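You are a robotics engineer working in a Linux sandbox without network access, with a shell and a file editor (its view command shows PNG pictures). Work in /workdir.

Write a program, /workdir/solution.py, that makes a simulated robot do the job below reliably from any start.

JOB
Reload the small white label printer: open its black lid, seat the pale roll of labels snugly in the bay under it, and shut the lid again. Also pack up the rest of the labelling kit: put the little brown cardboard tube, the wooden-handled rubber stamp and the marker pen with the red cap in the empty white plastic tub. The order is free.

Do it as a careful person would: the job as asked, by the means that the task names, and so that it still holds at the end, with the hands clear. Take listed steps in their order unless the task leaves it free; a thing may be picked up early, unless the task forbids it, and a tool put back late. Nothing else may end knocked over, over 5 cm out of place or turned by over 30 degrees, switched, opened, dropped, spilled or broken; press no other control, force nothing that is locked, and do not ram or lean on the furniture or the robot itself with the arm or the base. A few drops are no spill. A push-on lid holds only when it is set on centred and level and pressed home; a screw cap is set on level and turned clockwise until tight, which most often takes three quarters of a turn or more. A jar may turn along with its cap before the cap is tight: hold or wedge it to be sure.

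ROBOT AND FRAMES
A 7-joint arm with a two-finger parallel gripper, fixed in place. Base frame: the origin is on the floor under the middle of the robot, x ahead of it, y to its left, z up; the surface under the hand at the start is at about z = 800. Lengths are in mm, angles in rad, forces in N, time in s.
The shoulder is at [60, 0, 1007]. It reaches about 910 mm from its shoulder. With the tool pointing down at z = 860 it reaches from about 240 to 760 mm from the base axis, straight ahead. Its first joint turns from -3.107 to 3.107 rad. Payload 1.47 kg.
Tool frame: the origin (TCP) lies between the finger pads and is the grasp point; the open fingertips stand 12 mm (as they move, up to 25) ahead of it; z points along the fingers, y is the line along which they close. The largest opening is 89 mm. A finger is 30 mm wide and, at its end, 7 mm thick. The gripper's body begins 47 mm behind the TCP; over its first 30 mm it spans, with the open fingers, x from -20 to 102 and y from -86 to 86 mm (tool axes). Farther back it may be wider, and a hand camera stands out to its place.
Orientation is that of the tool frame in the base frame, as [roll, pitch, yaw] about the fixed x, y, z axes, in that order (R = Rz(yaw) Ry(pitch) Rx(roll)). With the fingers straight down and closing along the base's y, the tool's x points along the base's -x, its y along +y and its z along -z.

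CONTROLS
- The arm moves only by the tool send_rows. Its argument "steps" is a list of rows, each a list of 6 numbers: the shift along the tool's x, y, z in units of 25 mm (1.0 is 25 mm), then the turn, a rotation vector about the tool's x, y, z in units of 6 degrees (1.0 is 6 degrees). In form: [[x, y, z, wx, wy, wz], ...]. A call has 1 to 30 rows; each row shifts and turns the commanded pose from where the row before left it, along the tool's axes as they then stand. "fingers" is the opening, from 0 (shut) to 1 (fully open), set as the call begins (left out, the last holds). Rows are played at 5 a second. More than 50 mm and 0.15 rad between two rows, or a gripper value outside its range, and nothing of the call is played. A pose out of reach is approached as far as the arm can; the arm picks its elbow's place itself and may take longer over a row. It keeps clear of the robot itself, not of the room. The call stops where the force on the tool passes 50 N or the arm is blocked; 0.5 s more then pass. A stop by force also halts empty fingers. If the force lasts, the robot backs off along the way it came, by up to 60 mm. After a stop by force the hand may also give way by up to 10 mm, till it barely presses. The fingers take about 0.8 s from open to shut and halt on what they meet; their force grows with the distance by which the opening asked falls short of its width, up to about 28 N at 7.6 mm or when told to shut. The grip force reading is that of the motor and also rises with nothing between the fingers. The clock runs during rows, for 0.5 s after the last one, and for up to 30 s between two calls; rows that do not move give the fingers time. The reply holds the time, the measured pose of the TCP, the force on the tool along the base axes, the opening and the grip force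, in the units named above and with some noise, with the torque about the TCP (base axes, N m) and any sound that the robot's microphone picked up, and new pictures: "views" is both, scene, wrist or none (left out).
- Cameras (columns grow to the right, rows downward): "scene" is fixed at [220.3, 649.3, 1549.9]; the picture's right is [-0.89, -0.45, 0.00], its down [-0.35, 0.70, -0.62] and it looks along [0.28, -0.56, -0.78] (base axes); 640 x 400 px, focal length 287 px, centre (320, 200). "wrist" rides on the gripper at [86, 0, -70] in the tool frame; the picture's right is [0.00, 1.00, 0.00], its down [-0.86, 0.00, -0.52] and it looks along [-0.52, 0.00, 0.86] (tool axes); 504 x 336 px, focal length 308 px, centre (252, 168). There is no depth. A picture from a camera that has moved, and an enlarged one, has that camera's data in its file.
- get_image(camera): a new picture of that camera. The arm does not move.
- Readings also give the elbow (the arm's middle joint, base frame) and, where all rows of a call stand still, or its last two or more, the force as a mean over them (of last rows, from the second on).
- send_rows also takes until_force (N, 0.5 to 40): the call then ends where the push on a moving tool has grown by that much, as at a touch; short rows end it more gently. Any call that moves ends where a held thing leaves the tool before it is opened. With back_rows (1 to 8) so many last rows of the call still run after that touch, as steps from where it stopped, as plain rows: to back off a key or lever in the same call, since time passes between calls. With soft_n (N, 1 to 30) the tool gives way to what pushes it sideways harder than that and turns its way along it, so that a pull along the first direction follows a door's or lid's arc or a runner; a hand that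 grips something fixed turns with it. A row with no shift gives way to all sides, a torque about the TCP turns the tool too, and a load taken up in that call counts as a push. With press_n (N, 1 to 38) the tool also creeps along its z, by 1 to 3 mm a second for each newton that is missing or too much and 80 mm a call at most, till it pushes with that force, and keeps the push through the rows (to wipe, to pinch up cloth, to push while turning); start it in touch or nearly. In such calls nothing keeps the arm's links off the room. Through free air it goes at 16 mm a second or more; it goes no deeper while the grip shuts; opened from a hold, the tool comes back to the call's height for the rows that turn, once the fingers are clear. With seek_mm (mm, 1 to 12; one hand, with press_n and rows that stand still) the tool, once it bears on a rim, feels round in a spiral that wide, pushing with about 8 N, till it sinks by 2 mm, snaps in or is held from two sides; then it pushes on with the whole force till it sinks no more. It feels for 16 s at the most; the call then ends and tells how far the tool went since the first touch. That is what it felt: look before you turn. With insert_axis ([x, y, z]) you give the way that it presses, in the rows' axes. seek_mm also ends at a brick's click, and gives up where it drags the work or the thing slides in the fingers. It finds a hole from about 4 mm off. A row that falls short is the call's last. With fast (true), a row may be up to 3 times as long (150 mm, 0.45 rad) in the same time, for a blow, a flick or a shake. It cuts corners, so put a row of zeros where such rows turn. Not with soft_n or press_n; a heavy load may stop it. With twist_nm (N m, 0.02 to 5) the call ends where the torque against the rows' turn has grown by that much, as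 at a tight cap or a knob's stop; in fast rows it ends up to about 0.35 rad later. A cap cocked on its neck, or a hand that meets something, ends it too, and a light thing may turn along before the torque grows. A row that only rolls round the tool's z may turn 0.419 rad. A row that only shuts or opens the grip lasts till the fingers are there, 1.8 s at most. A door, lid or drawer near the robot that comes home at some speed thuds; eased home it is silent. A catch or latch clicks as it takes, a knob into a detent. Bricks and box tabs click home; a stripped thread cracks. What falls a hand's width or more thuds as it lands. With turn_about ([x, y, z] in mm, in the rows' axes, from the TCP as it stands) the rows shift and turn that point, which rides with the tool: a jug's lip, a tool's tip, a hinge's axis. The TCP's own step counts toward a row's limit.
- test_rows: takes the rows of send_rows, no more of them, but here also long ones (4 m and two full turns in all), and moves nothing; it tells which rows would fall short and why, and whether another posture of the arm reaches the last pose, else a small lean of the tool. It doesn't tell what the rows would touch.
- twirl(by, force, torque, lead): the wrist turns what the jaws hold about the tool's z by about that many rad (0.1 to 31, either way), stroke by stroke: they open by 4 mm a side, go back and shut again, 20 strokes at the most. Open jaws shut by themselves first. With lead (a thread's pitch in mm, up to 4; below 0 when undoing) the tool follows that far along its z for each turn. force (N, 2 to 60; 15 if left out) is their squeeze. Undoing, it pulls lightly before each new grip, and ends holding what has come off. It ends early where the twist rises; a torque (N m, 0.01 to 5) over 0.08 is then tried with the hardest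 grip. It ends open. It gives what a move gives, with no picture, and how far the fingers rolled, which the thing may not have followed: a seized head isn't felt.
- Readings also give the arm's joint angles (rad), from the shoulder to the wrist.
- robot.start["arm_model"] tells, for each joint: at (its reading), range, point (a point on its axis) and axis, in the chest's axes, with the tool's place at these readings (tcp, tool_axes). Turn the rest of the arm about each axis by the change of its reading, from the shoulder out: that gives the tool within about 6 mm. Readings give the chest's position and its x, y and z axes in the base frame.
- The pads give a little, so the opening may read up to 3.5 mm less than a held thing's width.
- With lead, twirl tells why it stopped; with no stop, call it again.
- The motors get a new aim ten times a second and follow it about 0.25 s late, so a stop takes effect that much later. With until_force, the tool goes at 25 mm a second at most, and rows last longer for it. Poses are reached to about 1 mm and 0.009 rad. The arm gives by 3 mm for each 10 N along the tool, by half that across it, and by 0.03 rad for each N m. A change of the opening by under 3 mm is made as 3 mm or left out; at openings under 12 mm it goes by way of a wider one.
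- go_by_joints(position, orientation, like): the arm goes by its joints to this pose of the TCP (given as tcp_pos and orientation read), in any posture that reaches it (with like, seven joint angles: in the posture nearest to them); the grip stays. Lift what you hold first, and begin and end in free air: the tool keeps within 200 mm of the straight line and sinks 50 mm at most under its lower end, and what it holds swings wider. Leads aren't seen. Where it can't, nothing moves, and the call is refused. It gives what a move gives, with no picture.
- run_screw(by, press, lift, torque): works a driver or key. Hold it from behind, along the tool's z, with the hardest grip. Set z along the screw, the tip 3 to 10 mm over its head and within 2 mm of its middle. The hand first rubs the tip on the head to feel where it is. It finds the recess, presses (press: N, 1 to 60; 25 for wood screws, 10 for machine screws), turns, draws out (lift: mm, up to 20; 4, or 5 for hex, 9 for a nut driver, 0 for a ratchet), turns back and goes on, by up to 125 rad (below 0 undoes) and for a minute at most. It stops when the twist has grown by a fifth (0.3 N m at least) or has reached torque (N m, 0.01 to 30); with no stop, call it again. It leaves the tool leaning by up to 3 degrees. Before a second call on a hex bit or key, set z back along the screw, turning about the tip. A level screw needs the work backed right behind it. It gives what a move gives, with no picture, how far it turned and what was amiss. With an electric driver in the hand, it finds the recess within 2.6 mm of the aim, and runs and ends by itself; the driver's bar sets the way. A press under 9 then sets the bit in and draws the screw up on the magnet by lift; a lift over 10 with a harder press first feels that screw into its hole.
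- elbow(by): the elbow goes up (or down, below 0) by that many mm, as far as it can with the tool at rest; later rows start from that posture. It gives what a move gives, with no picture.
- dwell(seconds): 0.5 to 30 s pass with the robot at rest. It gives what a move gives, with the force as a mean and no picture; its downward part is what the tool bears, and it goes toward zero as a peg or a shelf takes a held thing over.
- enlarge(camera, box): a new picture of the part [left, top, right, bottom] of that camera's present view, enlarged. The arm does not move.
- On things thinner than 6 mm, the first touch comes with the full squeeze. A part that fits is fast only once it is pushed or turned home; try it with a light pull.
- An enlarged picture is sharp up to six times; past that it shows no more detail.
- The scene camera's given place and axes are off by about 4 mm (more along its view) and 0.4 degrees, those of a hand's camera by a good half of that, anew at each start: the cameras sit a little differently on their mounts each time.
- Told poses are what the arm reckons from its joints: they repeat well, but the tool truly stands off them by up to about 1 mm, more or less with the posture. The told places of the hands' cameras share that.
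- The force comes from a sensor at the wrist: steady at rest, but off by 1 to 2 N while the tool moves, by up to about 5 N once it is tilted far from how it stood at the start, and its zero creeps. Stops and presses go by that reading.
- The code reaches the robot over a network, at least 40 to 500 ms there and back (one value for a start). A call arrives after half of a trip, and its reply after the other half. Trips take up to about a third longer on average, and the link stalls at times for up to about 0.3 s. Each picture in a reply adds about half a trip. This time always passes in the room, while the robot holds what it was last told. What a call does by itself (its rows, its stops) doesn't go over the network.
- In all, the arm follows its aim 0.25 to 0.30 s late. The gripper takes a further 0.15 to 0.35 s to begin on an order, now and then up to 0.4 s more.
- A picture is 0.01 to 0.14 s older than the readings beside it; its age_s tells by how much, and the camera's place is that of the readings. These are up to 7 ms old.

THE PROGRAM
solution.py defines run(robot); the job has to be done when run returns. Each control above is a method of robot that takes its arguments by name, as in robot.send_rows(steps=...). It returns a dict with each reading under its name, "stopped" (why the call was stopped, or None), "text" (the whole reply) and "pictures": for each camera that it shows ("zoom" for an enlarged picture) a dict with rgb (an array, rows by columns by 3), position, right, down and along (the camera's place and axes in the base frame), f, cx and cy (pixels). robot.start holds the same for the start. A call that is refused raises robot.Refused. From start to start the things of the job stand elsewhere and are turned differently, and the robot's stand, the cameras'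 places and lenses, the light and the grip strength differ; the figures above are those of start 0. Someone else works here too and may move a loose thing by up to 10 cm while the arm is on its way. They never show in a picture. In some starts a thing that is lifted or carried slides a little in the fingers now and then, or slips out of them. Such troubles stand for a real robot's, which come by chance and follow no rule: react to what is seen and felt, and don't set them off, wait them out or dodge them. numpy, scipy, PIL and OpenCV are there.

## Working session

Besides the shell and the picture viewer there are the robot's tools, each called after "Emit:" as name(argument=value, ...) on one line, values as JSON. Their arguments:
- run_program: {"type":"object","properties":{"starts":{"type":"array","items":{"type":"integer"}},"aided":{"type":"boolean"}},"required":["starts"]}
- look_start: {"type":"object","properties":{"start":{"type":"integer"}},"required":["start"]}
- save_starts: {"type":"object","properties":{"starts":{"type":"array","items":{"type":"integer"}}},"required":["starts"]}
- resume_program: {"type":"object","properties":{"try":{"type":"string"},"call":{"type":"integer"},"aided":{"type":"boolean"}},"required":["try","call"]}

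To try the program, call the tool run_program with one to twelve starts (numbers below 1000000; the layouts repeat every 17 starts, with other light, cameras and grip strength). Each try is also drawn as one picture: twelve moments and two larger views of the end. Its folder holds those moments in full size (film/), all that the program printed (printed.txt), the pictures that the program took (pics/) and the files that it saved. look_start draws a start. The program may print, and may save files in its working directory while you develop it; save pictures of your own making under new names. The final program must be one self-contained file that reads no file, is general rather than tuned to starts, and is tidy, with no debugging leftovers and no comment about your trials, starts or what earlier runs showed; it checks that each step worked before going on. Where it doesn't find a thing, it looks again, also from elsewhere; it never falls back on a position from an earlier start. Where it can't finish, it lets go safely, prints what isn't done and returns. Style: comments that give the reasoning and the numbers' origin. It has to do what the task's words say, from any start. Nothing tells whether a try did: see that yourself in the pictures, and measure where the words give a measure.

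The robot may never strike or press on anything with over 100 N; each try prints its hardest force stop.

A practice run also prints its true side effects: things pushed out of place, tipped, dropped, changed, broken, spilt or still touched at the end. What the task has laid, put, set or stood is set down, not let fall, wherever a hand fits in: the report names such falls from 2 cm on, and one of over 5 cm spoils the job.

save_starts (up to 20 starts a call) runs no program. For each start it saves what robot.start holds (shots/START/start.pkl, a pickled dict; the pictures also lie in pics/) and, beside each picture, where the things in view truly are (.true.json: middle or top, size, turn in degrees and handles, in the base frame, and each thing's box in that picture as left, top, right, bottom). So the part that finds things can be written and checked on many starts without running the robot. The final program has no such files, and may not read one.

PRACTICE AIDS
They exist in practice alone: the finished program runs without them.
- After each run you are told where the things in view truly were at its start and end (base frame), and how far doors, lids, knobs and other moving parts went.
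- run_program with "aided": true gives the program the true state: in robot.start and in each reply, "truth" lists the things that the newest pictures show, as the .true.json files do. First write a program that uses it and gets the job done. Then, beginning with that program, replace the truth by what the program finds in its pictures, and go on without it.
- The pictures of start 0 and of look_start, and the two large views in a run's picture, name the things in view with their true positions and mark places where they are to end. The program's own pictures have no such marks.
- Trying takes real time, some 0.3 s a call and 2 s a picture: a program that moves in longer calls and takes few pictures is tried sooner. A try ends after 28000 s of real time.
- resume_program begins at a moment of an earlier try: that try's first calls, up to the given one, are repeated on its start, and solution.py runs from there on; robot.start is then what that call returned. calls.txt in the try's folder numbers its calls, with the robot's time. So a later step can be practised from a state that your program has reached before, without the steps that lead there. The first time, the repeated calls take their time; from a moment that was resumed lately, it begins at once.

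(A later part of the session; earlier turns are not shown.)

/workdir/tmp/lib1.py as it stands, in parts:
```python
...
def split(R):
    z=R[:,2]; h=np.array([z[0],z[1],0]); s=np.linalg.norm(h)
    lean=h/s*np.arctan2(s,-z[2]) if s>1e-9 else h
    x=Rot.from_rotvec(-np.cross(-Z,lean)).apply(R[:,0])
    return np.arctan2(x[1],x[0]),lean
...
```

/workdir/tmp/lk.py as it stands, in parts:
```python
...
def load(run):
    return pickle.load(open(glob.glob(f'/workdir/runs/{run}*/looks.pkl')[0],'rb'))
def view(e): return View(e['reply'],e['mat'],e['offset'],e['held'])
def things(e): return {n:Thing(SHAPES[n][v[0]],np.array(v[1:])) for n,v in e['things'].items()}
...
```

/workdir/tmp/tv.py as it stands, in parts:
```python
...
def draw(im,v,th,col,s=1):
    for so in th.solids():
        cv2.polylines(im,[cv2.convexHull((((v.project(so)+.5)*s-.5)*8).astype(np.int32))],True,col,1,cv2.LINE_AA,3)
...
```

```bash
cd /workdir && cat src/f_job.py src/z_dev.py build.sh
```

```text
# --------------------------------------------------------------------------------------- job

KIT = ("pen", "tube", "stamp")          # the long pen needs the empty tub, the tall stamp is last
# A clear view of the right thing matches by over 0.8, look-alikes by 0.7 at most. Less will do
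# for a thing that is where it was expected, and in the tub, where nothing else is red or brown.
SURE, LIKELY, IN_TUB = 0.78, 0.55, 0.35
# Camera places (x, y, heading). From 460 mm over the counter a picture spans 750 x 500 mm.
OVERVIEW, CLOSE_VIEW = 460.0, 320.0
SURVEY = [(400, 220, 0), (400, 440, 0), (650, 330, 0), (680, -20, 0), (400, 0, 0)]
WIDER_SURVEY = [(420, -200, -1.5), (420, 150, -1.5), (420, 300, 1.5), (560, 560, 0.7),
                (740, 150, 0), (620, -250, -0.4)]
ATTEMPTS = 8


class Lost(Trouble):
    """A thing is nowhere to be seen, so that trying again is of no use."""


@dataclass(eq=False)
class Load:
    """What the hand holds."""
    name: str
    shape: Shape
    grip: Grip
    solids: list                        # in the tool frame


class Job:
    def __init__(self, robot):
        self.arm, self.counter = Arm(robot), Counter()
        self.things = self.counter.things
        self.astray = {}                # things that have to be looked for, and near which point
        self.mat, self.offset = None, np.zeros(2)
        self.load = None
        self.seated = False

    # Moving about

    def travel(self, goal, opening=None):
        """Go up, across and down again, on the lowest level on which the way is clear."""
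        points = hand_points(max(opening or 0, self.arm.opening))
        if self.load:
            points = np.vstack([points, skin(self.load.solids, 12)])
        for level in TABLE + np.array([85, 110, 135, 175, 230]):
            ends = [hand.shifted(UP * max(level - hand.to_base(points)[:, 2].min(), 0))
                    for hand in (self.arm.hand, goal)]
            ends = [hand.within_reach() for hand in ends]
            swept = np.array([hand.to_base(points) for hand in ends[0].way_to(ends[1], 20)])
            if self.counter.gap(swept, self.things.values()).min() > 15 and (
                    level > TABLE + 130 or self.counter.clutter(swept).max() < 1):
                break
        self.arm.move(*ends, goal, opening=opening)

    def back_off(self):
        """After trouble: take stock of the fingers, and go up out of the way."""
        if not self.feel_load() and self.arm.reply["finger_force"] > 8:
            self.arm.grip(self.arm.opening + 2 * RELEASE)
        rise = TABLE + 150 - self.arm.hand.tcp[2]
        if rise > 0:
            self.arm.follow([self.arm.hand.shifted(UP * rise).within_reach()])
        if np.abs(self.arm.reply["joint angles"][4]) > 2.2:
            self.arm.unwind()

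    # Looking

    def look(self):
        view = View(self.arm.picture(), self.mat, self.offset,
                    self.load.solids if self.load else ())
        if self.mat is None:
            self.mat = view.mat
        return view

    def look_from(self, x, y, heading, height=OVERVIEW):
        goal = Hand.looking_down(np.array([x, y, TABLE + height]), heading).within_reach()
        self.travel(goal, None if self.load else FULL_OPENING)
        return self.look()

    def look_at(self, point, heading=0.0):
        """A close view from above, with the point a little nearer than the picture's middle."""
        return self.look_from(max(point[0], 400), point[1], heading, CLOSE_VIEW)

    def spot(self, view, name, shapes, near=None):
        """The best match for a thing in a view: anywhere, or within 200 mm of a point."""
        def allowed(point):
            return (150 < point[0] < 950 and -400 < point[1] < 750
                    and (near is None or np.linalg.norm(point[:2] - near[:2]) < 200))

        # The other things are left out, so that none of them is taken for this one.
        view = view.without(self.counter.others(name, "tub"))
        found = [thing for shape in shapes for thing in search(view, shape, allowed)]
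        best = max(found, key=trust, default=None)
        if best and name != "tub" and self.counter.in_tub(best.pose[:3]):
            best = refine(view, Thing(best.shape, best.pose + [0, 0, TUB_FLOOR, 0]))
        return best

    def accept(self, name, thing):
        """Take this match for the thing, if it is good enough."""
        if thing is None:
            return False
        self.report(name, thing)
        inside = name in KIT and self.counter.in_tub(thing.pose[:3])
        if trust(thing) < (IN_TUB if inside else SURE):
            return False
        self.things[name] = thing
        self.astray.pop(name, None)
        return True

    def recheck(self, view, name, exactly=True):
        """Fit a known thing to a new view. If it should show there but doesn't, it is astray."""
        old = self.things[name]
        inside = self.counter.in_tub(old.pose[:3])
        clear = view.without(self.counter.others(name, "tub" if inside else name))
        if Template(clear, old.shape, old.pose).rate(old.pose[None], 1.5)[1][0] < 0.4:
            return
        new = refine(clear, old)
        self.report(name, new)
        shapes = [old.shape] if name == "printer" else SHAPES[name]
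        if new.score < 0.7 and self.accept(name, self.spot(view, name, shapes, old.pose)):
            return
        if new.score < LIKELY:
            self.astray[name] = old.pose[:3]
        elif exactly or new.seen > 0.8:
            self.things[name] = new

    def report(self, name, new):
        pass

    def survey(self):
        """Look over the whole counter: find the things and map the clutter."""
        views = [self.look_from(*place) for place in SURVEY]
        for name, shapes in SHAPES.items():
            found = []
            for view in views:
                found += filter(None, [self.spot(view, name, shapes[:1])])
                if found and trust(found[-1]) > 0.9:
                    break
            best = max(found, key=trust, default=None)
            if not self.accept(name, best):
                self.astray[name] = best.pose[:3] if best else np.array([500.0, 200.0, TABLE])
        for view in views:
            self.counter.add_map(view)

    def find(self, name):
        """The thing as last fitted. If it is astray, look for it from more and more places."""
        if name not in self.astray:
            return self.things[name]
        x, y, _ = self.astray[name]
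        places = sorted(SURVEY + WIDER_SURVEY, key=lambda at: np.hypot(at[0] - x, at[1] - y))
        for place in [(max(x, 400), y, 0.0)] + places:
            thing = self.spot(self.look_from(*place), name, SHAPES[name])
            if thing and 0.45 < trust(thing) < 0.9:     # worth a closer look
                thing = self.spot(self.look_at(thing.pose), name, SHAPES[name], thing.pose)
            if self.accept(name, thing):
                return thing
        raise Lost(f"the {name} is nowhere to be seen")

    def confirm(self, name, planned):
        """Look again, and give the thing's pose now. It has to be about where it was planned for."""
        view = self.look()
        self.recheck(view, name)
        for other in list(self.things):
            if other != name:
                self.recheck(view, other, exactly=False)
        now = self.things[name]
        if (name in self.astray or now.shape is not planned.shape
                or np.linalg.norm(now.pose[:3] - planned.pose[:3]) > 12
                or abs(wrap(now.pose[3] - planned.pose[3])) > 0.2):
            raise Trouble(f"the {name} is not where it was")
        return now.pose

    def calibrate(self):
        """Measure how the camera sits on its mount.

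        Seen from straight above with opposite headings, the printer seems displaced by the
        same amount in opposite directions.
        """
        printer = self.find("printer")
        fits = []
        for side in (1, -1):
            view = self.look_from(*printer.pose[:2], side * np.pi / 2, 300)
            self.recheck(view, "printer")
            fits.append(self.find("printer").pose)
        half = (fits[0] - fits[1]) / 2
        if np.linalg.norm(half[:3]) > 8 or abs(half[3]) > 0.04:
            raise Trouble("the printer has moved between two pictures")
        self.offset += view.axes[:2] @ half[:3]
        self.things["printer"].pose += half

    # Taking and setting down

    def feel_load(self):
        """Whether the fingers still have their load. The pads give by up to 3.5 mm."""
        if self.load and abs(self.arm.opening - self.load.grip.width) > 4.5:
            self.astray[self.load.name] = self.arm.hand.tcp
            self.load = None
        return self.load is not None

    def take(self, name, grip):
        thing = self.things[name]
        self.travel(grip.hand(thing.pose).shifted(UP * HOVER), grip.opening())
        self.arm.move(grip.hand(self.confirm(name, thing)).shifted(UP * 40))
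        pose = self.confirm(name, thing)
        hand = grip.hand(pose)
        self.astray[name] = pose[:3]    # should the fingers push it or miss it
        self.arm.move(hand, until_force=5)
        if abs(self.arm.grip(grip.width - 8) - grip.width) > 4.5:
            self.arm.grip(grip.opening())
            raise Trouble(f"the fingers missed the {name}")
        solids = [hand.to_tool(solid) for solid in self.things.pop(name).solids()]
        self.load = Load(name, thing.shape, grip, solids)
        self.arm.move(hand.shifted(UP * 80))
        if not self.feel_load():
            raise Trouble(f"the {name} stayed behind")

    def set_down(self, hand, early):
        """Lower the load till it touches, which may be `early` mm above this pose, and let go."""
        if not self.arm.follow([hand.shifted(UP * 12)], step=5, until_force=4):
            self.arm.follow([hand.shifted(UP * -5)], step=2, until_force=3)
        name = self.load.name
        if not self.feel_load():
            raise Trouble(f"the {name} slipped out")
        print(name, "touch", round(self.arm.hand.tcp[2] - hand.tcp[2], 1))
        if self.arm.hand.tcp[2] - hand.tcp[2] > early:
            raise Trouble(f"the {name} met something on its way down")
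        self.arm.move(self.arm.hand.shifted(UP * 1))
        self.arm.grip(self.arm.opening + 2 * RELEASE)
        self.load = None
        self.arm.move(self.arm.hand.shifted(UP * HOVER).within_reach())

    def put_on_mat(self):
        load = self.load
        spots = self.counter.spots_on_mat(load.name, self.arm.hand.tcp)
        _, pose, hand = self.counter.best_place(load.name, load.shape, load.grip, spots)
        self.travel(hand.shifted(UP * 85))
        self.set_down(hand, 25)
        self.astray[load.name] = pose[:3]

    # The kit

    def is_packed(self, name):
        self.find("tub")
        return self.counter.in_tub(self.find(name).pose[:3])

    def pack(self, name):
        if not self.load:
            if self.is_packed(name):
                return
            self.take(name, self.counter.packing_grip(name))
        load, tub = self.load, self.find("tub")
        spots = self.counter.spots_in_tub(name, load.shape)
        _, pose, hand = self.counter.best_place(name, load.shape, load.grip, spots)
        self.travel(hand.shifted(UP * HOVER))
        self.arm.move(hand.shifted(self.confirm("tub", tub)[:3] - tub.pose[:3] + UP * 65))
        shift = self.confirm("tub", tub)[:3] - tub.pose[:3]
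        self.set_down(hand.shifted(shift), 20)
        self.things[name] = Thing(load.shape, pose + np.append(shift, 0))
        del self.astray[name]
        self.recheck(self.look(), name)
        if not self.is_packed(name):
            raise Trouble(f"the {name} is not in the tub")

    # The printer

    @staticmethod
    def over(pose, x, z, opening=0.0, lean=0.0):
        """The hand in line with the printer, its fingertips at (x, 0, z) in the printer's frame."""
        axes = tool_axes(pose[3], ahead(pose[3]) * lean)
        return Hand.with_tips(to_base(pose, [x, 0, z]), axes, opening)

    def see_lid(self):
        """Look straight down on the printer. The whiter the bay, the farther the lid is open."""
        for _ in range(3):
            pose = self.find("printer").pose
            view = self.look_at(to_base(pose, BAY), pose[3])
            fits = [refine(view, Thing(shape, pose)) for shape in SHAPES["printer"]]
            printer = max(fits, key=trust)
            self.report("printer", printer)
            if trust(printer) > 0.65:
                bay = BAY * [1, 0, 0] + box(np.arange(-28, 29, 4), np.arange(-24, 25, 4), [BAY_RIM])
                white = view.share(view.match["pale"], to_base(printer.pose, bay))
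                print("white", round(white, 2))
                shape = PRINTER_SHUT if white < 0.15 else PRINTER_AJAR if white < 0.7 else PRINTER_OPEN
                self.things["printer"] = replace(printer, shape=shape)
                return shape
            self.astray["printer"] = pose[:3]
        raise Trouble("the printer cannot be made out")

    def open_lid(self):
        """Swing the lid half open by its tab, then push it on to its stop.

        The wrist cannot follow the whole swing, but friction holds the lid at any angle.
        """
        printer = self.find("printer")

        def on_tab(pose, lean, angle=0.0):
            axes = turn(UP * pose[3]) @ turn([0, angle, 0]) @ tool_axes(0.0, ahead(0) * lean)
            return Hand.with_tips(to_base(pose, swung(TAB - 2 * UP, angle)), axes, TAB_WIDTH)

        # Leaning outward at first keeps the wrist within reach at the end of the swing.
        lean = min(np.radians([18, 24, 30]), key=lambda lean: lean + max(
            on_tab(printer.pose, lean, LID_AJAR).reach() - EASY_REACH, 0))
        self.travel(on_tab(printer.pose, lean).shifted(UP * HOVER), TAB_WIDTH + 20)
        self.arm.move(on_tab(self.confirm("printer", printer), lean).shifted(UP * 45))
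        pose = self.confirm("printer", printer)
        self.arm.move(on_tab(pose, lean), until_force=5)
        if abs(self.arm.grip(0) - TAB_WIDTH) > 4.5:
            raise Trouble("the fingers missed the lid's tab")
        self.things["printer"] = Thing(PRINTER_OPEN, pose)      # the most that it may take up
        self.arm.move(*(on_tab(pose, lean, angle) for angle in np.linspace(0, LID_AJAR, 19)[1:]))
        self.arm.grip(TAB_WIDTH + 22)
        self.arm.move(self.arm.hand.shifted(-30 * self.arm.hand.axes[:, 2]))
        # The shut fingers push 55 mm above the hinge, till their front is 10 mm past it.
        self.arm.move(self.over(pose, 12, 175), opening=0)
        self.arm.move(self.over(pose, 12, 130))
        self.arm.move(self.over(pose, HINGE[0] - 5, 130), step=5)
        self.arm.move(self.over(pose, 50, 130))
        if self.see_lid() is not PRINTER_OPEN:
            raise Trouble("the lid did not open")

    def seat_roll(self):
        if not self.load:
            self.find("roll")
            costs = self.counter.grip_costs("roll", SEATING_GRIPS, self.counter.others("roll"))
            self.take("roll", next(iter(costs)))
        printer = self.find("printer")

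        def on_rim(pose):               # 3 mm toward the front keeps the camera off the lid
            return self.over(pose, BAY[0] - 3, BAY_RIM, ROLL_LENGTH)

        self.travel(on_rim(printer.pose).shifted(UP * 90 - 25 * ahead(printer.pose[3])))
        self.arm.move(on_rim(self.confirm("printer", printer)).shifted(UP * 55))
        pose = self.confirm("printer", printer)
        self.set_down(on_rim(pose), 5)
        self.look()
        # The shut fingers feel for the top of the roll, leaning so that the camera clears the lid.
        lean = np.radians(12)
        top = BAY[2] + 2 * ROLL_RADIUS
        self.arm.move(self.over(pose, BAY[0], top + 40, lean=lean), opening=0)
        stop = self.arm.follow([self.over(pose, BAY[0], top - 10, lean=lean)], step=3, until_force=4)
        print("roll top", bool(stop), round(self.arm.hand.tcp[2] - self.over(pose, BAY[0], top, lean=lean).tcp[2], 1))
        self.arm.move(self.arm.hand.shifted(UP * HOVER))
        self.see_lid()
        self.seated = True

    def shut_lid(self):
        """Wipe the lid shut with the near edge of the fingertips, the tab passing between them."""
        printer = self.find("printer")
        opening = TAB_WIDTH + 14

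        def on_lid(pose, angle):        # that edge is 15 mm from the middle of the fingers
            x, _, z = swung([HINGE[0] - 60, 0, LID_TOP], angle)
            return self.over(pose, x + 15, z, opening)

        def behind(pose, height):       # the open lid's top edge leans 23 mm past the hinge
            return self.over(pose, HINGE[0] + 23 + 8 + 15, height, opening)

        self.travel(behind(printer.pose, 185), opening)
        pose = self.confirm("printer", printer)
        self.arm.move(behind(pose, 135), until_force=5)
        self.arm.move(*(on_lid(pose, angle) for angle in np.radians(np.arange(90, 9, -5))), step=6)
        stop = self.arm.follow([on_lid(pose, 0).shifted(-8 * UP)], step=2, until_force=10)
        print("lid top", bool(stop), round(self.arm.hand.tcp[2] - on_lid(pose, 0).tcp[2], 1))
        self.arm.move(self.arm.hand.shifted(UP * 60))
        if self.see_lid() is not PRINTER_SHUT:
            raise Trouble("the lid did not shut")

    def reload(self):
        if not self.load:
            lid = self.see_lid()
            if self.seated and lid is PRINTER_SHUT:
                return
            if lid is PRINTER_AJAR and not self.seated:
                self.shut_lid()
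            if lid is not PRINTER_OPEN and not self.seated:
                self.open_lid()
        if not self.seated:
            self.seat_roll()
        self.shut_lid()

    def attempt(self, step, *arguments):
        """Try a step till it works. Every step begins from what is seen and held at the time."""
        for _ in range(ATTEMPTS):
            try:
                step(*arguments)
                return True
            except (Trouble, self.arm.robot.Refused) as trouble:
                print(f"{self.arm.reply['time_s']:.0f} s: {str(trouble)[:70]}")
                self.back_off()
                if isinstance(trouble, Lost):
                    break
        return False


def run(robot):
    job = Job(robot)
    job.attempt(job.survey)
    job.attempt(job.calibrate)
    for name in KIT:
        job.attempt(job.pack, name)
    job.attempt(job.reload)


# ---- development hook
import pickle as _pk, time as _time
_NAME={'printer':'label printer','tub':'empty white tub','roll':'label roll','pen':'marker pen','stamp':'rubber stamp','tube':'spent roll core'}
np.set_printoptions(suppress=True)
_KNOWN={'stopped', 'text', 'time_s', 'tcp_pos', 'orientation', 'contact_force', 'wrist_torque', 'width', 'finger_force', 'joint angles', 'elbow', 'chest position', 'chest axes', 'pictures', 'arm_model','truth','mean force'}
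_LOG=[]; _TRUTH={}; _F=None
def _log(*a): print(*a,file=_F); _F.flush()
_note=Arm.note
def _note2(self,reply):
    for t in reply.get('truth',[]) or []: _TRUTH[t['name']]=t
    r=_note(self,reply)
    _log(f"t{reply['time_s']:.1f} tcp{np.round(self.hand.tcp,1)} h{np.degrees(self.hand.heading):.0f} l{np.degrees(self.hand.lean[:2]).round()} F{reply['contact_force']} w{reply['width']} g{reply['finger_force']} q{np.round(reply['joint angles'],1)} {(reply['stopped'] or '')[:60]}", *[f'{k}={v}' for k,v in reply.items() if k not in _KNOWN])
    return r
Arm.note=_note2
_look=Job.look
def _look2(self):
    v=_look(self)
    r=dict(self.arm.reply); r['pictures']={'wrist':r['pictures']['wrist']}
    _LOG.append(dict(reply=r,truth=dict(_TRUTH),mat=self.mat,offset=self.offset.copy(),held=self.load.solids if self.load else (),load=self.load and self.load.name,
        things={n:([i for i,s in enumerate(SHAPES[n]) if s is t.shape] or [0])[0:1]+list(t.pose) for n,t in self.things.items()}))
    _log(f'LOOK {len(_LOG)-1} mat {v.mat.round(2)}', self.load and (self.load.name,_TRUTH.get(_NAME[self.load.name])) and 'in hand '+str(self.arm.hand.to_tool(np.array(_TRUTH[_NAME[self.load.name]]['centre'])).round(1)) or '')
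    return v
Job.look=_look2
def _report(self,name,new):
    t=_TRUTH.get(_NAME[name]); e=''
    if t:
        e=f"err {new.pose[0]-t['centre'][0]:.1f} {new.pose[1]-t['centre'][1]:.1f} {np.degrees(wrap(new.pose[3]-np.radians(t['yaw']+(90 if name=='printer' else 0)),new.shape.period)):.1f}"
    _log(f"   FIT {name} {[i for i,s in enumerate(SHAPES[name]) if s is new.shape]} {new.score:.2f} seen {new.seen:.2f} {new.pose.round(1)} {e}")
Job.report=_report
_run=run
def run(robot):
    global _F
    _F=open('log.txt','w')
    try: _run(robot)
    finally:
        _pk.dump(_LOG,open('looks.pkl','wb'))
#!/bin/bash
cd /workdir
cat src/a_head.py src/b_models.py src/c_vision.py src/d_arm.py src/e_plan.py src/f_job.py > solution.py
[ "$1" = dev ] && cat src/z_dev.py >> solution.py
python -c "import solution" && wc -l solution.py
```

```bash
cd /workdir && ls; ls runs tmp; cat tmp/lk.py; cat tmp/tp.py; cat tmp/tv.py
```

```text
build.sh
pics
runs
shots
solution.py
src
start0
tmp
runs:
002_start1
003_start0
004_start0
005_start6
006_start6
007_start6
010_start17
010_start18
010_start19
010_start20
010_start21
010_start22
010_start23
010_start24
010_start25
011_start20
012_start20
013_start20
014_start17
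014_start18
014_start21

tmp:
a.png
b.png
b1.png
b2.png
col.py
fit.py
free.py
geo.py
lib0.py
lib1.py
lk.py
m.py
ov.py
ov2.py
s0.png
s1.png
sheet.py
t3.py
t4.py
tp.py
tv.py
w0.png
w1.png
import sys,pickle,glob
sys.path.insert(0,'/workdir/tmp')
from tv import *
def load(run):
    return pickle.load(open(glob.glob(f'/workdir/runs/{run}*/looks.pkl')[0],'rb'))
def view(e): return View(e['reply'],e['mat'],e['offset'],e['held'])
def things(e): return {n:Thing(SHAPES[n][v[0]],np.array(v[1:])) for n,v in e['things'].items()}
if __name__=='__main__':
    L=load(sys.argv[1]); idx=[int(x) for x in sys.argv[2].split(',')]; over=len(sys.argv)<4 or sys.argv[3]!='n'
    ims=[]
    for i in idx:
        e=L[i]; im=e['reply']['pictures']['wrist']['rgb'][...,::-1].copy(); v=view(e)
        if over:
            for th in things(L[min(i+1,len(L)-1)]).values(): draw(im,v,th,(0,0,255))
        cv2.putText(im,str(i),(5,20),0,.7,(0,255,255),2); ims.append(im)
    while len(ims)%3: ims.append(ims[0]*0)
    cv2.imwrite('/workdir/tmp/a.png',np.vstack([np.hstack(ims[i:i+3]) for i in range(0,len(ims),3)]))
from tv import *
exec(''.join(open('/workdir/src/'+f).read() for f in ('d_arm.py','e_plan.py')))
for f in sorted(glob.glob('/workdir/runs/010_*/survey.pkl')):
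    out,t=pickle.load(open(f,'rb'))
    mat=View(out[1]).mat; c=Counter()
    for n in NAME: c.things[n]=Thing(SHAPES[n][0],true_pose(t,n))
    for r in out: c.add_map(View(r,mat))
    print(f[-14:-11],'tub',c.things['tub'].pose.round(1))
    for n in ('pen','tube','stamp'):
        t0=time.time(); g=c.packing_grip(n); th=c.things[n]; h=g.hand(th.pose)
        pc=c.grip_costs(n,[g],c.others(n))[g]
        cost,pose,hp=c.best_place(n,th.shape,g,c.spots_in_tub(n,th.shape))
        pts=hp.to_base(hand_points(g.width+10))[None]
        print(f'  {n} w{g.width:.0f} lean{np.degrees(g.lean):.0f} play{g.play} head{np.degrees(h.heading):.0f} cost{pc:.1f} | {cost:.1f} at',to_own(c.things['tub'].pose,pose[:3]).round()[:2],np.degrees(pose[3]-c.things['tub'].pose[3]).round(),'head',np.degrees(hp.heading).round(),np.degrees(hp.lean).round()[:2],'reach',hp.reach().round(),'gap',c.gap(pts,c.others(n)).round(1),'cl',c.clutter(pts).round(1),f'{time.time()-t0:.1f}s')
        c.things[n]=Thing(th.shape,pose)
    c.things['printer'].shape=PRINTER_OPEN
    print('  roll',[round(x,1) for x in c.grip_costs('roll',SEATING_GRIPS,c.others('roll')).values()])
import sys,pickle,glob,time,json
sys.path.insert(0,'/workdir/tmp')
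exec(''.join(open('/workdir/src/'+f).read() for f in ('a_head.py','b_models.py','c_vision.py')))
NAME={'printer':'label printer','tub':'empty white tub','roll':'label roll','pen':'marker pen','stamp':'rubber stamp','tube':'spent roll core'}
def true_pose(t,n):
    th=t[NAME[n]]; return np.array([*th['centre'][:2],800,np.radians(th['yaw']+(90 if n=='printer' else 0))])
def draw(im,v,th,col,s=1):
    for so in th.solids():
        cv2.polylines(im,[cv2.convexHull((((v.project(so)+.5)*s-.5)*8).astype(np.int32))],True,col,1,cv2.LINE_AA,3)
if __name__=='__main__':
    res={n:[] for n in NAME}; fp={n:[] for n in NAME}
    for f in sorted(glob.glob('/workdir/runs/010_*/survey.pkl')):
        out,t=pickle.load(open(f,'rb')); t0=time.time()
        mat=View(out[1]).mat; vs=[View(r,mat) for r in out]
        line=f[-14:-11]
        for n in NAME:
            tp=true_pose(t,n); good=[];bad=[]
            for k,v in enumerate(vs):
                for sh in SHAPES[n]:
                  for th in search(v,sh,lambda p:150<p[0]<950 and -350<p[1]<750):
                    d=th.pose-tp; d[3]=np.degrees(wrap(d[3],sh.period))
                    (good if np.hypot(*d[:2])<12 and abs(d[3])<12 and sh is SHAPES[n][0] else bad).append((trust(th),k,d,SHAPES[n].index(sh) if len(SHAPES[n])>1 and False else [i for i,x in enumerate(SHAPES[n]) if x is sh][0],th))
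            g=max(good,key=lambda x:x[0]) if good else None; b=max(bad,key=lambda x:x[0]) if bad else None
            line+=f' | {n} '+(f'{g[0]:.2f} {g[2][0]:.1f},{g[2][1]:.1f},{g[2][3]:.1f}' if g else 'NONE')+(f' x{b[0]:.2f}/{b[3]}@{np.hypot(*b[2][:2]):.0f}' if b else '')
        print(line,f'{time.time()-t0:.0f}s')
```

```bash
cd /workdir && ls runs/014_start21 runs/014_start17 | head -50; python tmp/lk.py 014_start17 0,1,2,3,4,5,6,7,8 n; tail -60 runs/014_start21/log.txt | cut -c1-230
```

```text
runs/014_start17:
calls.txt
film
film.png
log.txt
looks.pkl
pics
printed.txt
solution.py

runs/014_start21:
calls.txt
film
film.png
log.txt
looks.pkl
pics
printed.txt
solution.py
   FIT printer [0] 0.81 seen 0.74 [475.6  96.2 800.    0. ] err -0.4 0.2 -0.1
   FIT roll [0] 0.94 seen 0.73 [486.8 184.  800.    3. ] err 1.8 1.0 -0.1
t324.5 tcp[487.   96.5 907.4] h1 l[24.  1.] F[0.0, -0.3, -0.2] w52.0 g0.0 q[-0.2 -0.3  0.4  2.6  0.   0.3  0.2]
t327.0 tcp[487.3  96.6 907.7] h1 l[24.  1.] F[-0.1, -0.2, -0.4] w0.0 g22.3 q[-0.2 -0.3  0.4  2.6  0.   0.3  0.2]
t329.0 tcp[487.3  96.6 907.8] h1 l[24.  1.] F[0.0, -0.3, -0.4] w9.9 g0.0 q[-0.2 -0.3  0.4  2.6  0.   0.3  0.2]
t329.9 tcp[486.8  97.  949.1] h1 l[24.  1.] F[-0.3, 0.0, -0.6] w9.9 g0.1 q[-0.1 -0.4  0.4  2.6  0.1  0.5  0.2]
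t332.3 tcp[ 491.6   96.3 1016.7] h1 l[31.  0.] F[0.2, 0.1, -0.3] w88.7 g0.1 q[-0.1 -0.5  0.4  2.5  0.1  0.5  0.2]
t333.1 tcp[ 491.5   96.5 1016.1] h1 l[31.  0.] F[0.3, 0.1, -0.4] w88.7 g0.0 q[-0.1 -0.5  0.4  2.5  0.1  0.5  0.2]
LOOK 67 mat [ 4.74 -0.04 -0.08] 
   FIT printer [0] 0.75 seen 1.00 [475.4  97.4 800.    0. ] err -0.6 1.4 0.2
t335.1 tcp[ 488.4   97.4 1017.9] h1 l[24.  0.] F[0.3, -0.3, -0.4] w52.0 g0.0 q[-0.1 -0.4  0.3  2.4  0.1  0.7  0.2]
t336.0 tcp[ 488.5   97.4 1018. ] h1 l[24.  0.] F[0.2, -0.3, -0.4] w52.0 g0.2 q[-0.1 -0.4  0.3  2.4  0.1  0.7  0.2]
LOOK 68 mat [ 4.75 -0.04 -0.07] 
   FIT printer [0] 0.70 seen 1.00 [474.9  96.6 800.    0. ] err -1.1 0.6 0.3
   FIT roll [0] 0.95 seen 0.75 [487.3 183.8 800.    3. ] err 2.3 0.8 -0.2
t337.1 tcp[486.5  97.5 952.9] h2 l[24.  1.] F[0.3, 0.1, 0.0] w52.0 g0.0 q[-0.1 -0.4  0.4  2.6  0.1  0.5  0.2]
t338.0 tcp[486.2  97.  951.6] h2 l[24.  1.] F[0.2, -0.1, -0.1] w52.0 g0.1 q[-0.1 -0.4  0.4  2.6  0.1  0.5  0.2]
LOOK 69 mat [ 4.74 -0.04 -0.07] 
   FIT printer [0] 0.79 seen 0.70 [475.6  96.2 800.    0. ] err -0.4 0.2 0.1
   FIT roll [0] 0.94 seen 0.74 [487.3 183.9 800.    3. ] err 2.3 0.9 0.4
t340.5 tcp[487.7  96.4 907. ] h1 l[24.  0.] F[0.3, -0.4, -0.2] w52.0 g0.1 q[-0.2 -0.3  0.4  2.6  0.   0.3  0.2]
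t342.8 tcp[487.7  96.5 907.7] h1 l[24.  0.] F[0.2, -0.3, -0.4] w0.0 g22.3 q[-0.2 -0.3  0.4  2.6  0.   0.3  0.2]
t344.8 tcp[487.7  96.5 907.7] h1 l[24.  0.] F[0.3, -0.2, -0.4] w9.9 g0.0 q[-0.2 -0.3  0.4  2.6  0.   0.3  0.2]
t345.6 tcp[488.4  96.5 950.8] h1 l[24.  0.] F[0.5, -0.5, -0.1] w9.9 g0.0 q[-0.2 -0.4  0.4  2.6  0.1  0.5  0.2]
t348.1 tcp[ 491.7   95.9 1015.5] h1 l[31.  1.] F[0.4, 0.0, -0.5] w88.4 g0.1 q[-0.1 -0.5  0.4  2.6  0.1  0.5  0.2]
t348.9 tcp[ 491.7   95.9 1015. ] h1 l[31.  1.] F[0.4, 0.0, -0.5] w88.4 g0.1 q[-0.1 -0.5  0.4  2.6  0.1  0.5  0.2]
LOOK 70 mat [ 4.83 -0.04 -0.07] 
   FIT printer [0] 0.75 seen 1.00 [476.   96.8 800.    0. ] err 0.0 0.8 -0.1
t350.9 tcp[ 488.1   96.9 1017.3] h1 l[24.  1.] F[0.2, -0.1, -0.4] w52.4 g0.0 q[-0.1 -0.4  0.4  2.4  0.1  0.7  0.1]
t351.7 tcp[ 488.1   97.1 1017.4] h1 l[24.  1.] F[0.2, -0.1, -0.3] w52.4 g0.1 q[-0.1 -0.4  0.4  2.4  0.1  0.7  0.1]
LOOK 71 mat [ 4.78 -0.04 -0.07] 
   FIT printer [0] 0.78 seen 1.00 [475.5  96.8 800.    0. ] err -0.5 0.8 0.2
   FIT roll [0] 0.94 seen 0.74 [487.2 183.5 800.    3. ] err 2.2 0.5 0.2
t352.9 tcp[487.3  97.1 952.7] h1 l[24.  1.] F[0.0, 0.1, -0.1] w52.4 g0.1 q[-0.1 -0.4  0.4  2.6  0.1  0.5  0.2]
t353.7 tcp[486.6  97.3 952.4] h1 l[24.  1.] F[0.2, 0.0, -0.3] w52.4 g0.1 q[-0.1 -0.4  0.4  2.6  0.1  0.5  0.2]
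LOOK 72 mat [ 4.82 -0.04 -0.07] 
   FIT printer [0] 0.79 seen 0.75 [475.5  95.8 800.    0. ] err -0.5 -0.2 -0.2
   FIT roll [0] 0.94 seen 0.72 [487.1 184.3 800.    3. ] err 2.1 1.3 -0.0
t356.3 tcp[487.4  95.7 907.5] h1 l[24.  0.] F[0.3, -0.3, -0.2] w52.4 g0.1 q[-0.2 -0.3  0.4  2.6  0.   0.3  0.2]
t358.8 tcp[487.4  95.8 907.7] h1 l[24.  0.] F[0.3, -0.3, -0.3] w0.0 g22.5 q[-0.2 -0.3  0.4  2.6  0.   0.3  0.2]
t360.8 tcp[487.4  95.8 907.7] h1 l[24.  0.] F[0.3, -0.3, -0.3] w9.9 g0.0 q[-0.2 -0.3  0.4  2.6  0.   0.3  0.2]
t361.6 tcp[487.4  95.8 950.3] h1 l[24.  0.] F[0.4, -0.2, 0.0] w9.9 g0.0 q[-0.1 -0.4  0.4  2.6  0.1  0.5  0.2]
t364.2 tcp[ 492.4   95.9 1015. ] h1 l[31.  0.] F[0.3, -0.2, -0.4] w88.4 g0.1 q[-0.1 -0.5  0.4  2.5  0.1  0.5  0.2]
t365.0 tcp[ 491.5   95.7 1015.2] h1 l[31.  0.] F[0.4, -0.1, -0.3] w88.4 g0.0 q[-0.1 -0.5  0.4  2.6  0.1  0.5  0.2]
LOOK 73 mat [ 4.77 -0.04 -0.08] 
   FIT printer [0] 0.75 seen 1.00 [475.7  97.1 800.    0. ] err -0.3 1.1 -0.1
t367.0 tcp[ 488.2   96.9 1017. ] h1 l[24.  0.] F[0.3, -0.2, -0.3] w51.7 g0.0 q[-0.1 -0.4  0.3  2.4  0.1  0.7  0.2]
t367.8 tcp[ 488.3   96.9 1017.1] h1 l[24.  0.] F[0.2, -0.2, -0.4] w51.7 g0.0 q[-0.1 -0.4  0.4  2.4  0.1  0.7  0.2]
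LOOK 74 mat [ 4.82 -0.04 -0.07] 
   FIT printer [0] 0.80 seen 1.00 [475.5  96.9 800.    0. ] err -0.5 0.9 0.4
   FIT roll [0] 0.94 seen 0.74 [487.2 183.6 800.    3. ] err 2.2 0.6 0.2
t369.0 tcp[487.4  97.4 952.8] h2 l[24.  0.] F[0.1, -0.1, -0.3] w51.7 g0.0 q[-0.1 -0.4  0.4  2.6  0.1  0.5  0.2]
t369.9 tcp[487.1  97.4 952.9] h2 l[24.  0.] F[0.2, -0.2, -0.3] w51.7 g0.1 q[-0.1 -0.4  0.4  2.6  0.1  0.5  0.2]
LOOK 75 mat [ 4.68 -0.04 -0.08] 
   FIT printer [0] 0.80 seen 0.73 [475.7  97.  800.    0. ] err -0.3 1.0 -0.1
   FIT roll [0] 0.94 seen 0.74 [487.1 184.3 800.    3. ] err 2.1 1.3 -0.3
t372.4 tcp[487.6  97.9 907.2] h1 l[24.  1.] F[0.1, -0.2, -0.3] w51.7 g0.0 q[-0.2 -0.3  0.4  2.6  0.   0.3  0.2]
t374.9 tcp[487.6  97.9 907.4] h1 l[24.  1.] F[0.2, -0.1, -0.3] w0.0 g20.5 q[-0.2 -0.3  0.4  2.6  0.   0.3  0.2]
t376.9 tcp[487.6  97.9 907.4] h1 l[24.  1.] F[0.1, -0.1, -0.2] w9.9 g0.1 q[-0.2 -0.3  0.4  2.6  0.   0.3  0.2]
t377.9 tcp[487.4  97.4 949.7] h1 l[24.  1.] F[0.4, -0.2, -0.2] w9.9 g0.0 q[-0.1 -0.3  0.4  2.6  0.1  0.5  0.2]
```

View /workdir/tmp/a.png

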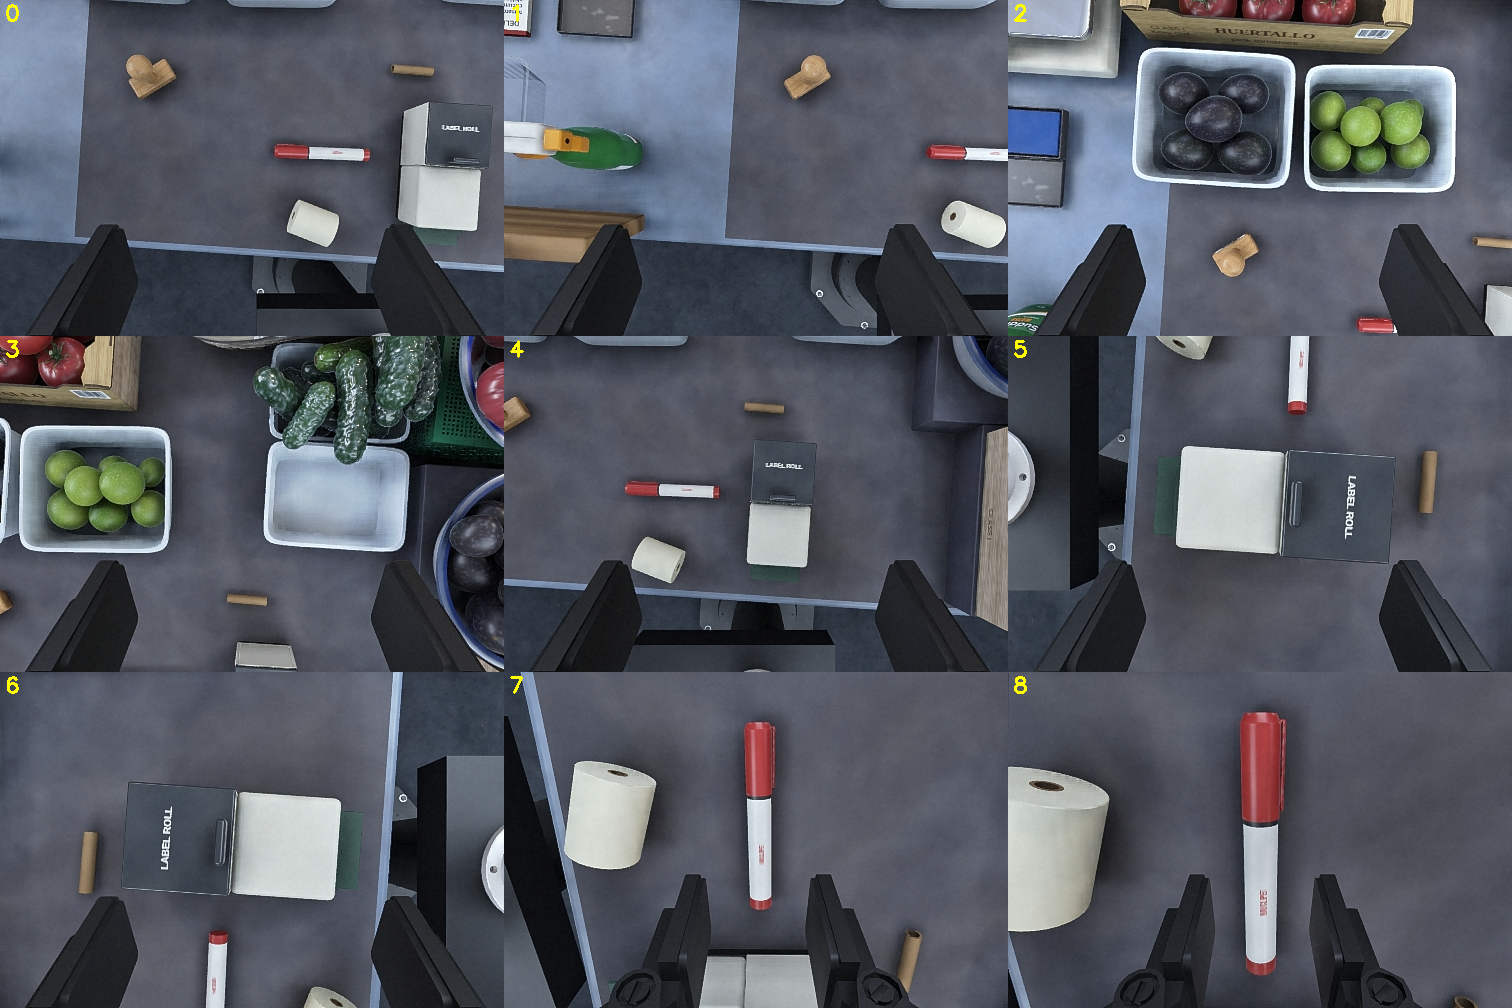

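```bash
cd /workdir && grep -n "LOOK\|FIT printer" runs/014_start21/log.txt | sed -n 60,130p | cut -c1-150; python tmp/lk.py 014_start21 49,50,51,52,53,54,55,56,57 n
```

```text
225:   FIT printer [0] 0.78 seen 0.74 [476.6  95.6 800.    0. ] err 0.6 0.6 -0.0
238:LOOK 54 mat [ 4.9  -0.04 -0.07] 
239:   FIT printer [0] 0.77 seen 1.00 [475.7  96.9 800.    0. ] err -0.3 0.9 0.2
242:LOOK 55 mat [ 4.73 -0.04 -0.08] 
243:   FIT printer [0] 0.77 seen 1.00 [475.7  96.6 800.    0. ] err -0.3 0.6 -0.0
246:LOOK 56 mat [ 4.78 -0.04 -0.07] 
247:   FIT printer [0] 0.80 seen 1.00 [475.7  96.8 800.    0. ] err -0.3 0.8 0.1
251:LOOK 57 mat [ 4.77 -0.04 -0.07] 
252:   FIT printer [0] 0.79 seen 0.72 [475.5  96.7 800.    0. ] err -0.5 0.7 0.2
260:LOOK 58 mat [ 4.8  -0.04 -0.08] 
261:   FIT printer [0] 0.74 seen 1.00 [475.5  97.2 800.    0. ] err -0.5 1.2 0.3
264:LOOK 59 mat [ 4.77 -0.04 -0.07] 
265:   FIT printer [0] 0.79 seen 1.00 [475.7  97.  800.    0. ] err -0.3 1.0 -0.0
269:LOOK 60 mat [ 4.82 -0.04 -0.07] 
270:   FIT printer [0] 0.79 seen 0.70 [475.7  96.7 800.    0. ] err -0.3 0.7 0.2
278:LOOK 61 mat [ 4.75 -0.04 -0.08] 
279:   FIT printer [0] 0.75 seen 1.00 [475.6  97.4 800.    0. ] err -0.4 1.4 0.4
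282:LOOK 62 mat [ 4.86 -0.04 -0.07] 
283:   FIT printer [0] 0.80 seen 1.00 [475.8  96.6 800.    0. ] err -0.2 0.6 -0.0
287:LOOK 63 mat [ 4.9  -0.04 -0.07] 
288:   FIT printer [0] 0.80 seen 0.74 [475.8  97.2 800.    0. ] err -0.2 1.2 -0.0
296:LOOK 64 mat [ 4.76 -0.04 -0.08] 
297:   FIT printer [0] 0.76 seen 1.00 [475.8  97.  800.    0. ] err -0.2 1.0 0.2
300:LOOK 65 mat [ 4.8  -0.04 -0.07] 
301:   FIT printer [0] 0.80 seen 1.00 [475.8  96.4 800.    0. ] err -0.2 0.4 0.4
305:LOOK 66 mat [ 4.76 -0.04 -0.07] 
306:   FIT printer [0] 0.81 seen 0.74 [475.6  96.2 800.    0. ] err -0.4 0.2 -0.1
314:LOOK 67 mat [ 4.74 -0.04 -0.08] 
315:   FIT printer [0] 0.75 seen 1.00 [475.4  97.4 800.    0. ] err -0.6 1.4 0.2
318:LOOK 68 mat [ 4.75 -0.04 -0.07] 
319:   FIT printer [0] 0.70 seen 1.00 [474.9  96.6 800.    0. ] err -1.1 0.6 0.3
323:LOOK 69 mat [ 4.74 -0.04 -0.07] 
324:   FIT printer [0] 0.79 seen 0.70 [475.6  96.2 800.    0. ] err -0.4 0.2 0.1
332:LOOK 70 mat [ 4.83 -0.04 -0.07] 
333:   FIT printer [0] 0.75 seen 1.00 [476.   96.8 800.    0. ] err 0.0 0.8 -0.1
336:LOOK 71 mat [ 4.78 -0.04 -0.07] 
337:   FIT printer [0] 0.78 seen 1.00 [475.5  96.8 800.    0. ] err -0.5 0.8 0.2
341:LOOK 72 mat [ 4.82 -0.04 -0.07] 
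342:   FIT printer [0] 0.79 seen 0.75 [475.5  95.8 800.    0. ] err -0.5 -0.2 -0.2
350:LOOK 73 mat [ 4.77 -0.04 -0.08] 
351:   FIT printer [0] 0.75 seen 1.00 [475.7  97.1 800.    0. ] err -0.3 1.1 -0.1
354:LOOK 74 mat [ 4.82 -0.04 -0.07] 
355:   FIT printer [0] 0.80 seen 1.00 [475.5  96.9 800.    0. ] err -0.5 0.9 0.4
359:LOOK 75 mat [ 4.68 -0.04 -0.08] 
360:   FIT printer [0] 0.80 seen 0.73 [475.7  97.  800.    0. ] err -0.3 1.0 -0.1
```

View /workdir/tmp/a.png

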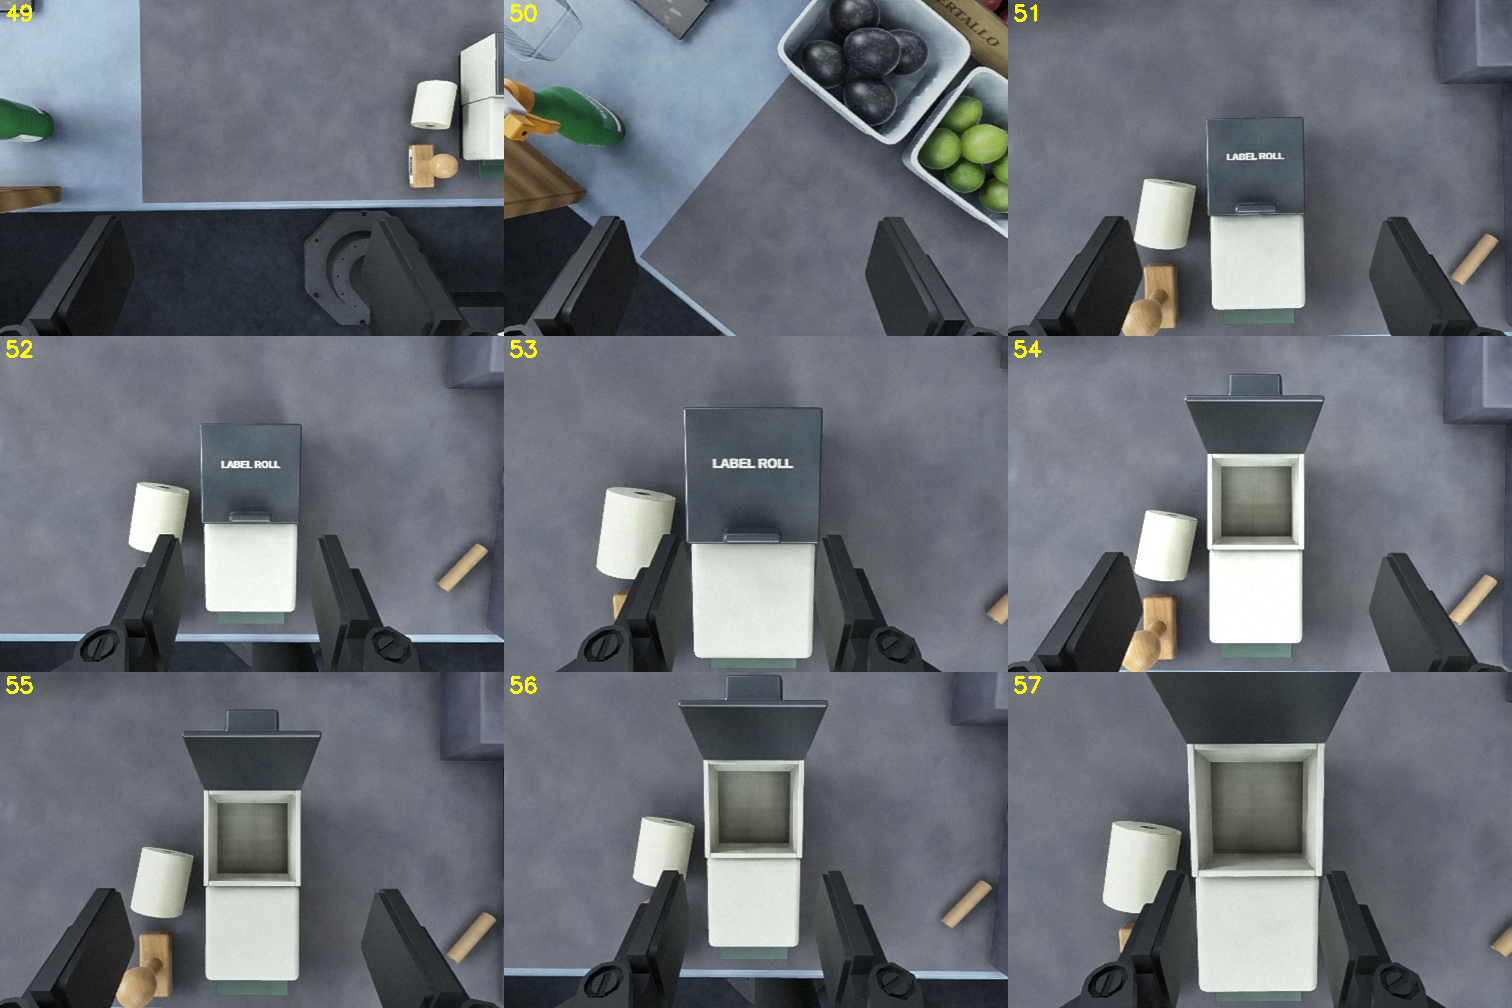

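```bash
cd /workdir && for r in 013_start20 014_start17 014_start18 014_start21; do echo $r; grep "LOOK\|FIT tub" runs/$r/log.txt | awk '/LOOK/{l=$2; h=($0~/in hand/)?"H":""} /FIT tub/{printf "%s%s:%s/%s ", l,h,$4,$6}'; echo; done
```

```text
013_start20
4:0.97/1.00 4:0.93/1.00 9H:0.94/0.73 11:0.92/1.00 12:0.88/0.91 13:0.92/1.00 14:0.88/1.00 15H:0.79/0.74 134H:0.86/0.43 139H:0.86/0.43 
014_start17
4:0.87/0.94 4:0.95/1.00 9H:0.65/0.68 9H:0.22/0.48 10H:0.46/0.56 10H:0.21/0.38 11H:0.28/0.54 13H:0.18/0.67 15H:0.46/0.57 16H:0.58/0.62 18H:0.28/0.78 19H:0.76/0.39 21H:0.39/0.61 22H:0.85/0.25 23H:0.56/0.49 24H:0.16/0.79 25H:0.46/0.42 26H:0.19/0.55 28H:0.18/0.57 30H:0.16/0.57 31H:0.57/0.64 33H:0.18/0.66 34H:0.72/0.40 36H:0.52/0.42 37H:0.83/0.24 38H:0.59/0.48 39H:0.16/0.81 40H:0.45/0.42 41H:0.19/0.53 43H:0.17/0.67 45H:0.23/0.77 46H:0.41/0.57 48H:0.18/0.66 49H:0.74/0.39 51H:0.52/0.39 52H:0.85/0.25 53H:0.58/0.49 54H:0.16/0.81 55H:0.46/0.42 
014_start18
4:0.91/0.68 4:0.94/1.00 8:0.90/0.90 11H:0.95/0.71 12H:0.72/0.60 14:0.95/1.00 15:0.93/1.00 16H:0.66/0.56 16H:0.77/0.43 17H:0.55/0.44 17H:0.06/0.08 19H:0.87/0.79 20H:0.68/0.50 21H:0.86/0.38 22H:0.72/0.46 23H:0.93/1.00 24H:0.67/0.44 24H:0.70/0.33 26:0.93/1.00 29H:0.61/0.52 29H:0.26/0.31 29H:0.94/1.00 30H:0.52/0.45 30H:0.47/0.38 30H:0.94/1.00 31H:0.34/0.31 32H:0.11/0.49 33H:0.24/0.45 34H:0.70/0.47 35H:0.92/0.97 36H:0.63/0.54 36H:0.43/0.44 36H:0.94/1.00 37H:0.50/0.45 37H:0.50/0.38 37H:0.93/1.00 38H:0.33/0.32 39H:0.11/0.49 40H:0.23/0.46 41H:0.68/0.47 42H:0.93/0.94 43H:0.62/0.53 43H:0.44/0.44 43H:0.94/1.00 44H:0.49/0.45 44H:0.49/0.39 44H:0.93/1.00 45H:0.42/0.31 46H:0.11/0.49 47H:0.24/0.45 48H:0.68/0.47 49H:0.92/1.00 50H:0.61/0.53 50H:0.43/0.44 50H:0.94/1.00 51H:0.52/0.44 51H:0.43/0.39 51H:0.93/1.00 52H:0.34/0.31 53H:0.12/0.48 54H:0.26/0.46 55H:0.70/0.48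 56H:0.92/1.00 57H:0.62/0.54 57H:0.41/0.45 57H:0.94/1.00 58H:0.49/0.45 58H:0.48/0.38 58H:0.93/1.00 59H:0.37/0.30 60H:0.11/0.50 61H:0.25/0.46 62H:0.70/0.47 63H:0.92/1.00 64H:0.61/0.53 64H:0.40/0.45 64H:0.94/1.00 65H:0.53/0.44 65H:0.53/0.43 65H:0.94/1.00 66H:0.45/0.31 67H:0.11/0.48 68H:0.24/0.46 69H:0.69/0.47 70H:0.92/0.96 71H:0.61/0.52 71H:0.43/0.45 71H:0.94/1.00 72H:0.49/0.47 72H:0.48/0.39 72H:0.93/1.00 73H:0.32/0.31 74H:0.12/0.48 75H:0.24/0.44 76H:0.69/0.47 77H:0.93/0.96 78H:0.62/0.52 78H:0.43/0.44 78H:0.94/1.00 79H:0.52/0.43 79H:0.48/0.39 79H:0.93/1.00 
014_start21
4:0.82/1.00 4:0.93/0.90 12:0.95/1.00 13:0.95/1.00 14H:0.34/0.72 14H:0.26/0.42 15H:0.27/0.75 17H:0.14/0.77 18H:0.38/1.00 19H:0.40/0.46 20H:0.62/0.56 22H:0.73/0.32 23H:0.58/0.27 25H:0.15/0.53 26H:0.41/0.69 27H:0.35/1.00 28H:0.26/0.75 30H:0.22/0.71 31H:0.38/1.00 32H:0.39/0.59 33H:0.61/0.58 35H:0.77/0.32 36H:0.61/0.28 38:0.50/1.00 40:0.48/0.99 41:0.41/1.00 42:0.60/0.40 43:0.62/0.48 45:0.76/0.33 46:0.24/0.26 48:0.16/0.52 49:0.43/0.69 50:0.35/1.00 
```

```bash
cd /workdir && cat > tmp/mont.py <<'E'
import sys
from lk import *
# usage: mont.py run:i,j run:k ...   [-o overlay]
over='-o' in sys.argv
ims=[]
for a in sys.argv[1:]:
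    if a.startswith('-'): continue
    run,idx=a.split(':'); L=load(run)
    for i in map(int,idx.split(',')):
        e=L[i]; im=e['reply']['pictures']['wrist']['rgb'][...,::-1].copy()
        if over:
            v=view(e)
            for th in things(L[min(i+1,len(L)-1)]).values(): draw(im,v,th,(0,0,255))
        cv2.putText(im,f'{run[-2:]}:{i}',(5,20),0,.6,(0,255,255),2); ims.append(im)
while len(ims)%3: ims.append(ims[0]*0)
cv2.imwrite('/workdir/tmp/a.png',np.vstack([np.hstack(ims[i:i+3]) for i in range(0,len(ims),3)]))
E
cd tmp && python mont.py 014_start17:9,10 014_start18:11,12,16,17 014_start21:14 013_start20:9,15
```

```text
(no output)
```

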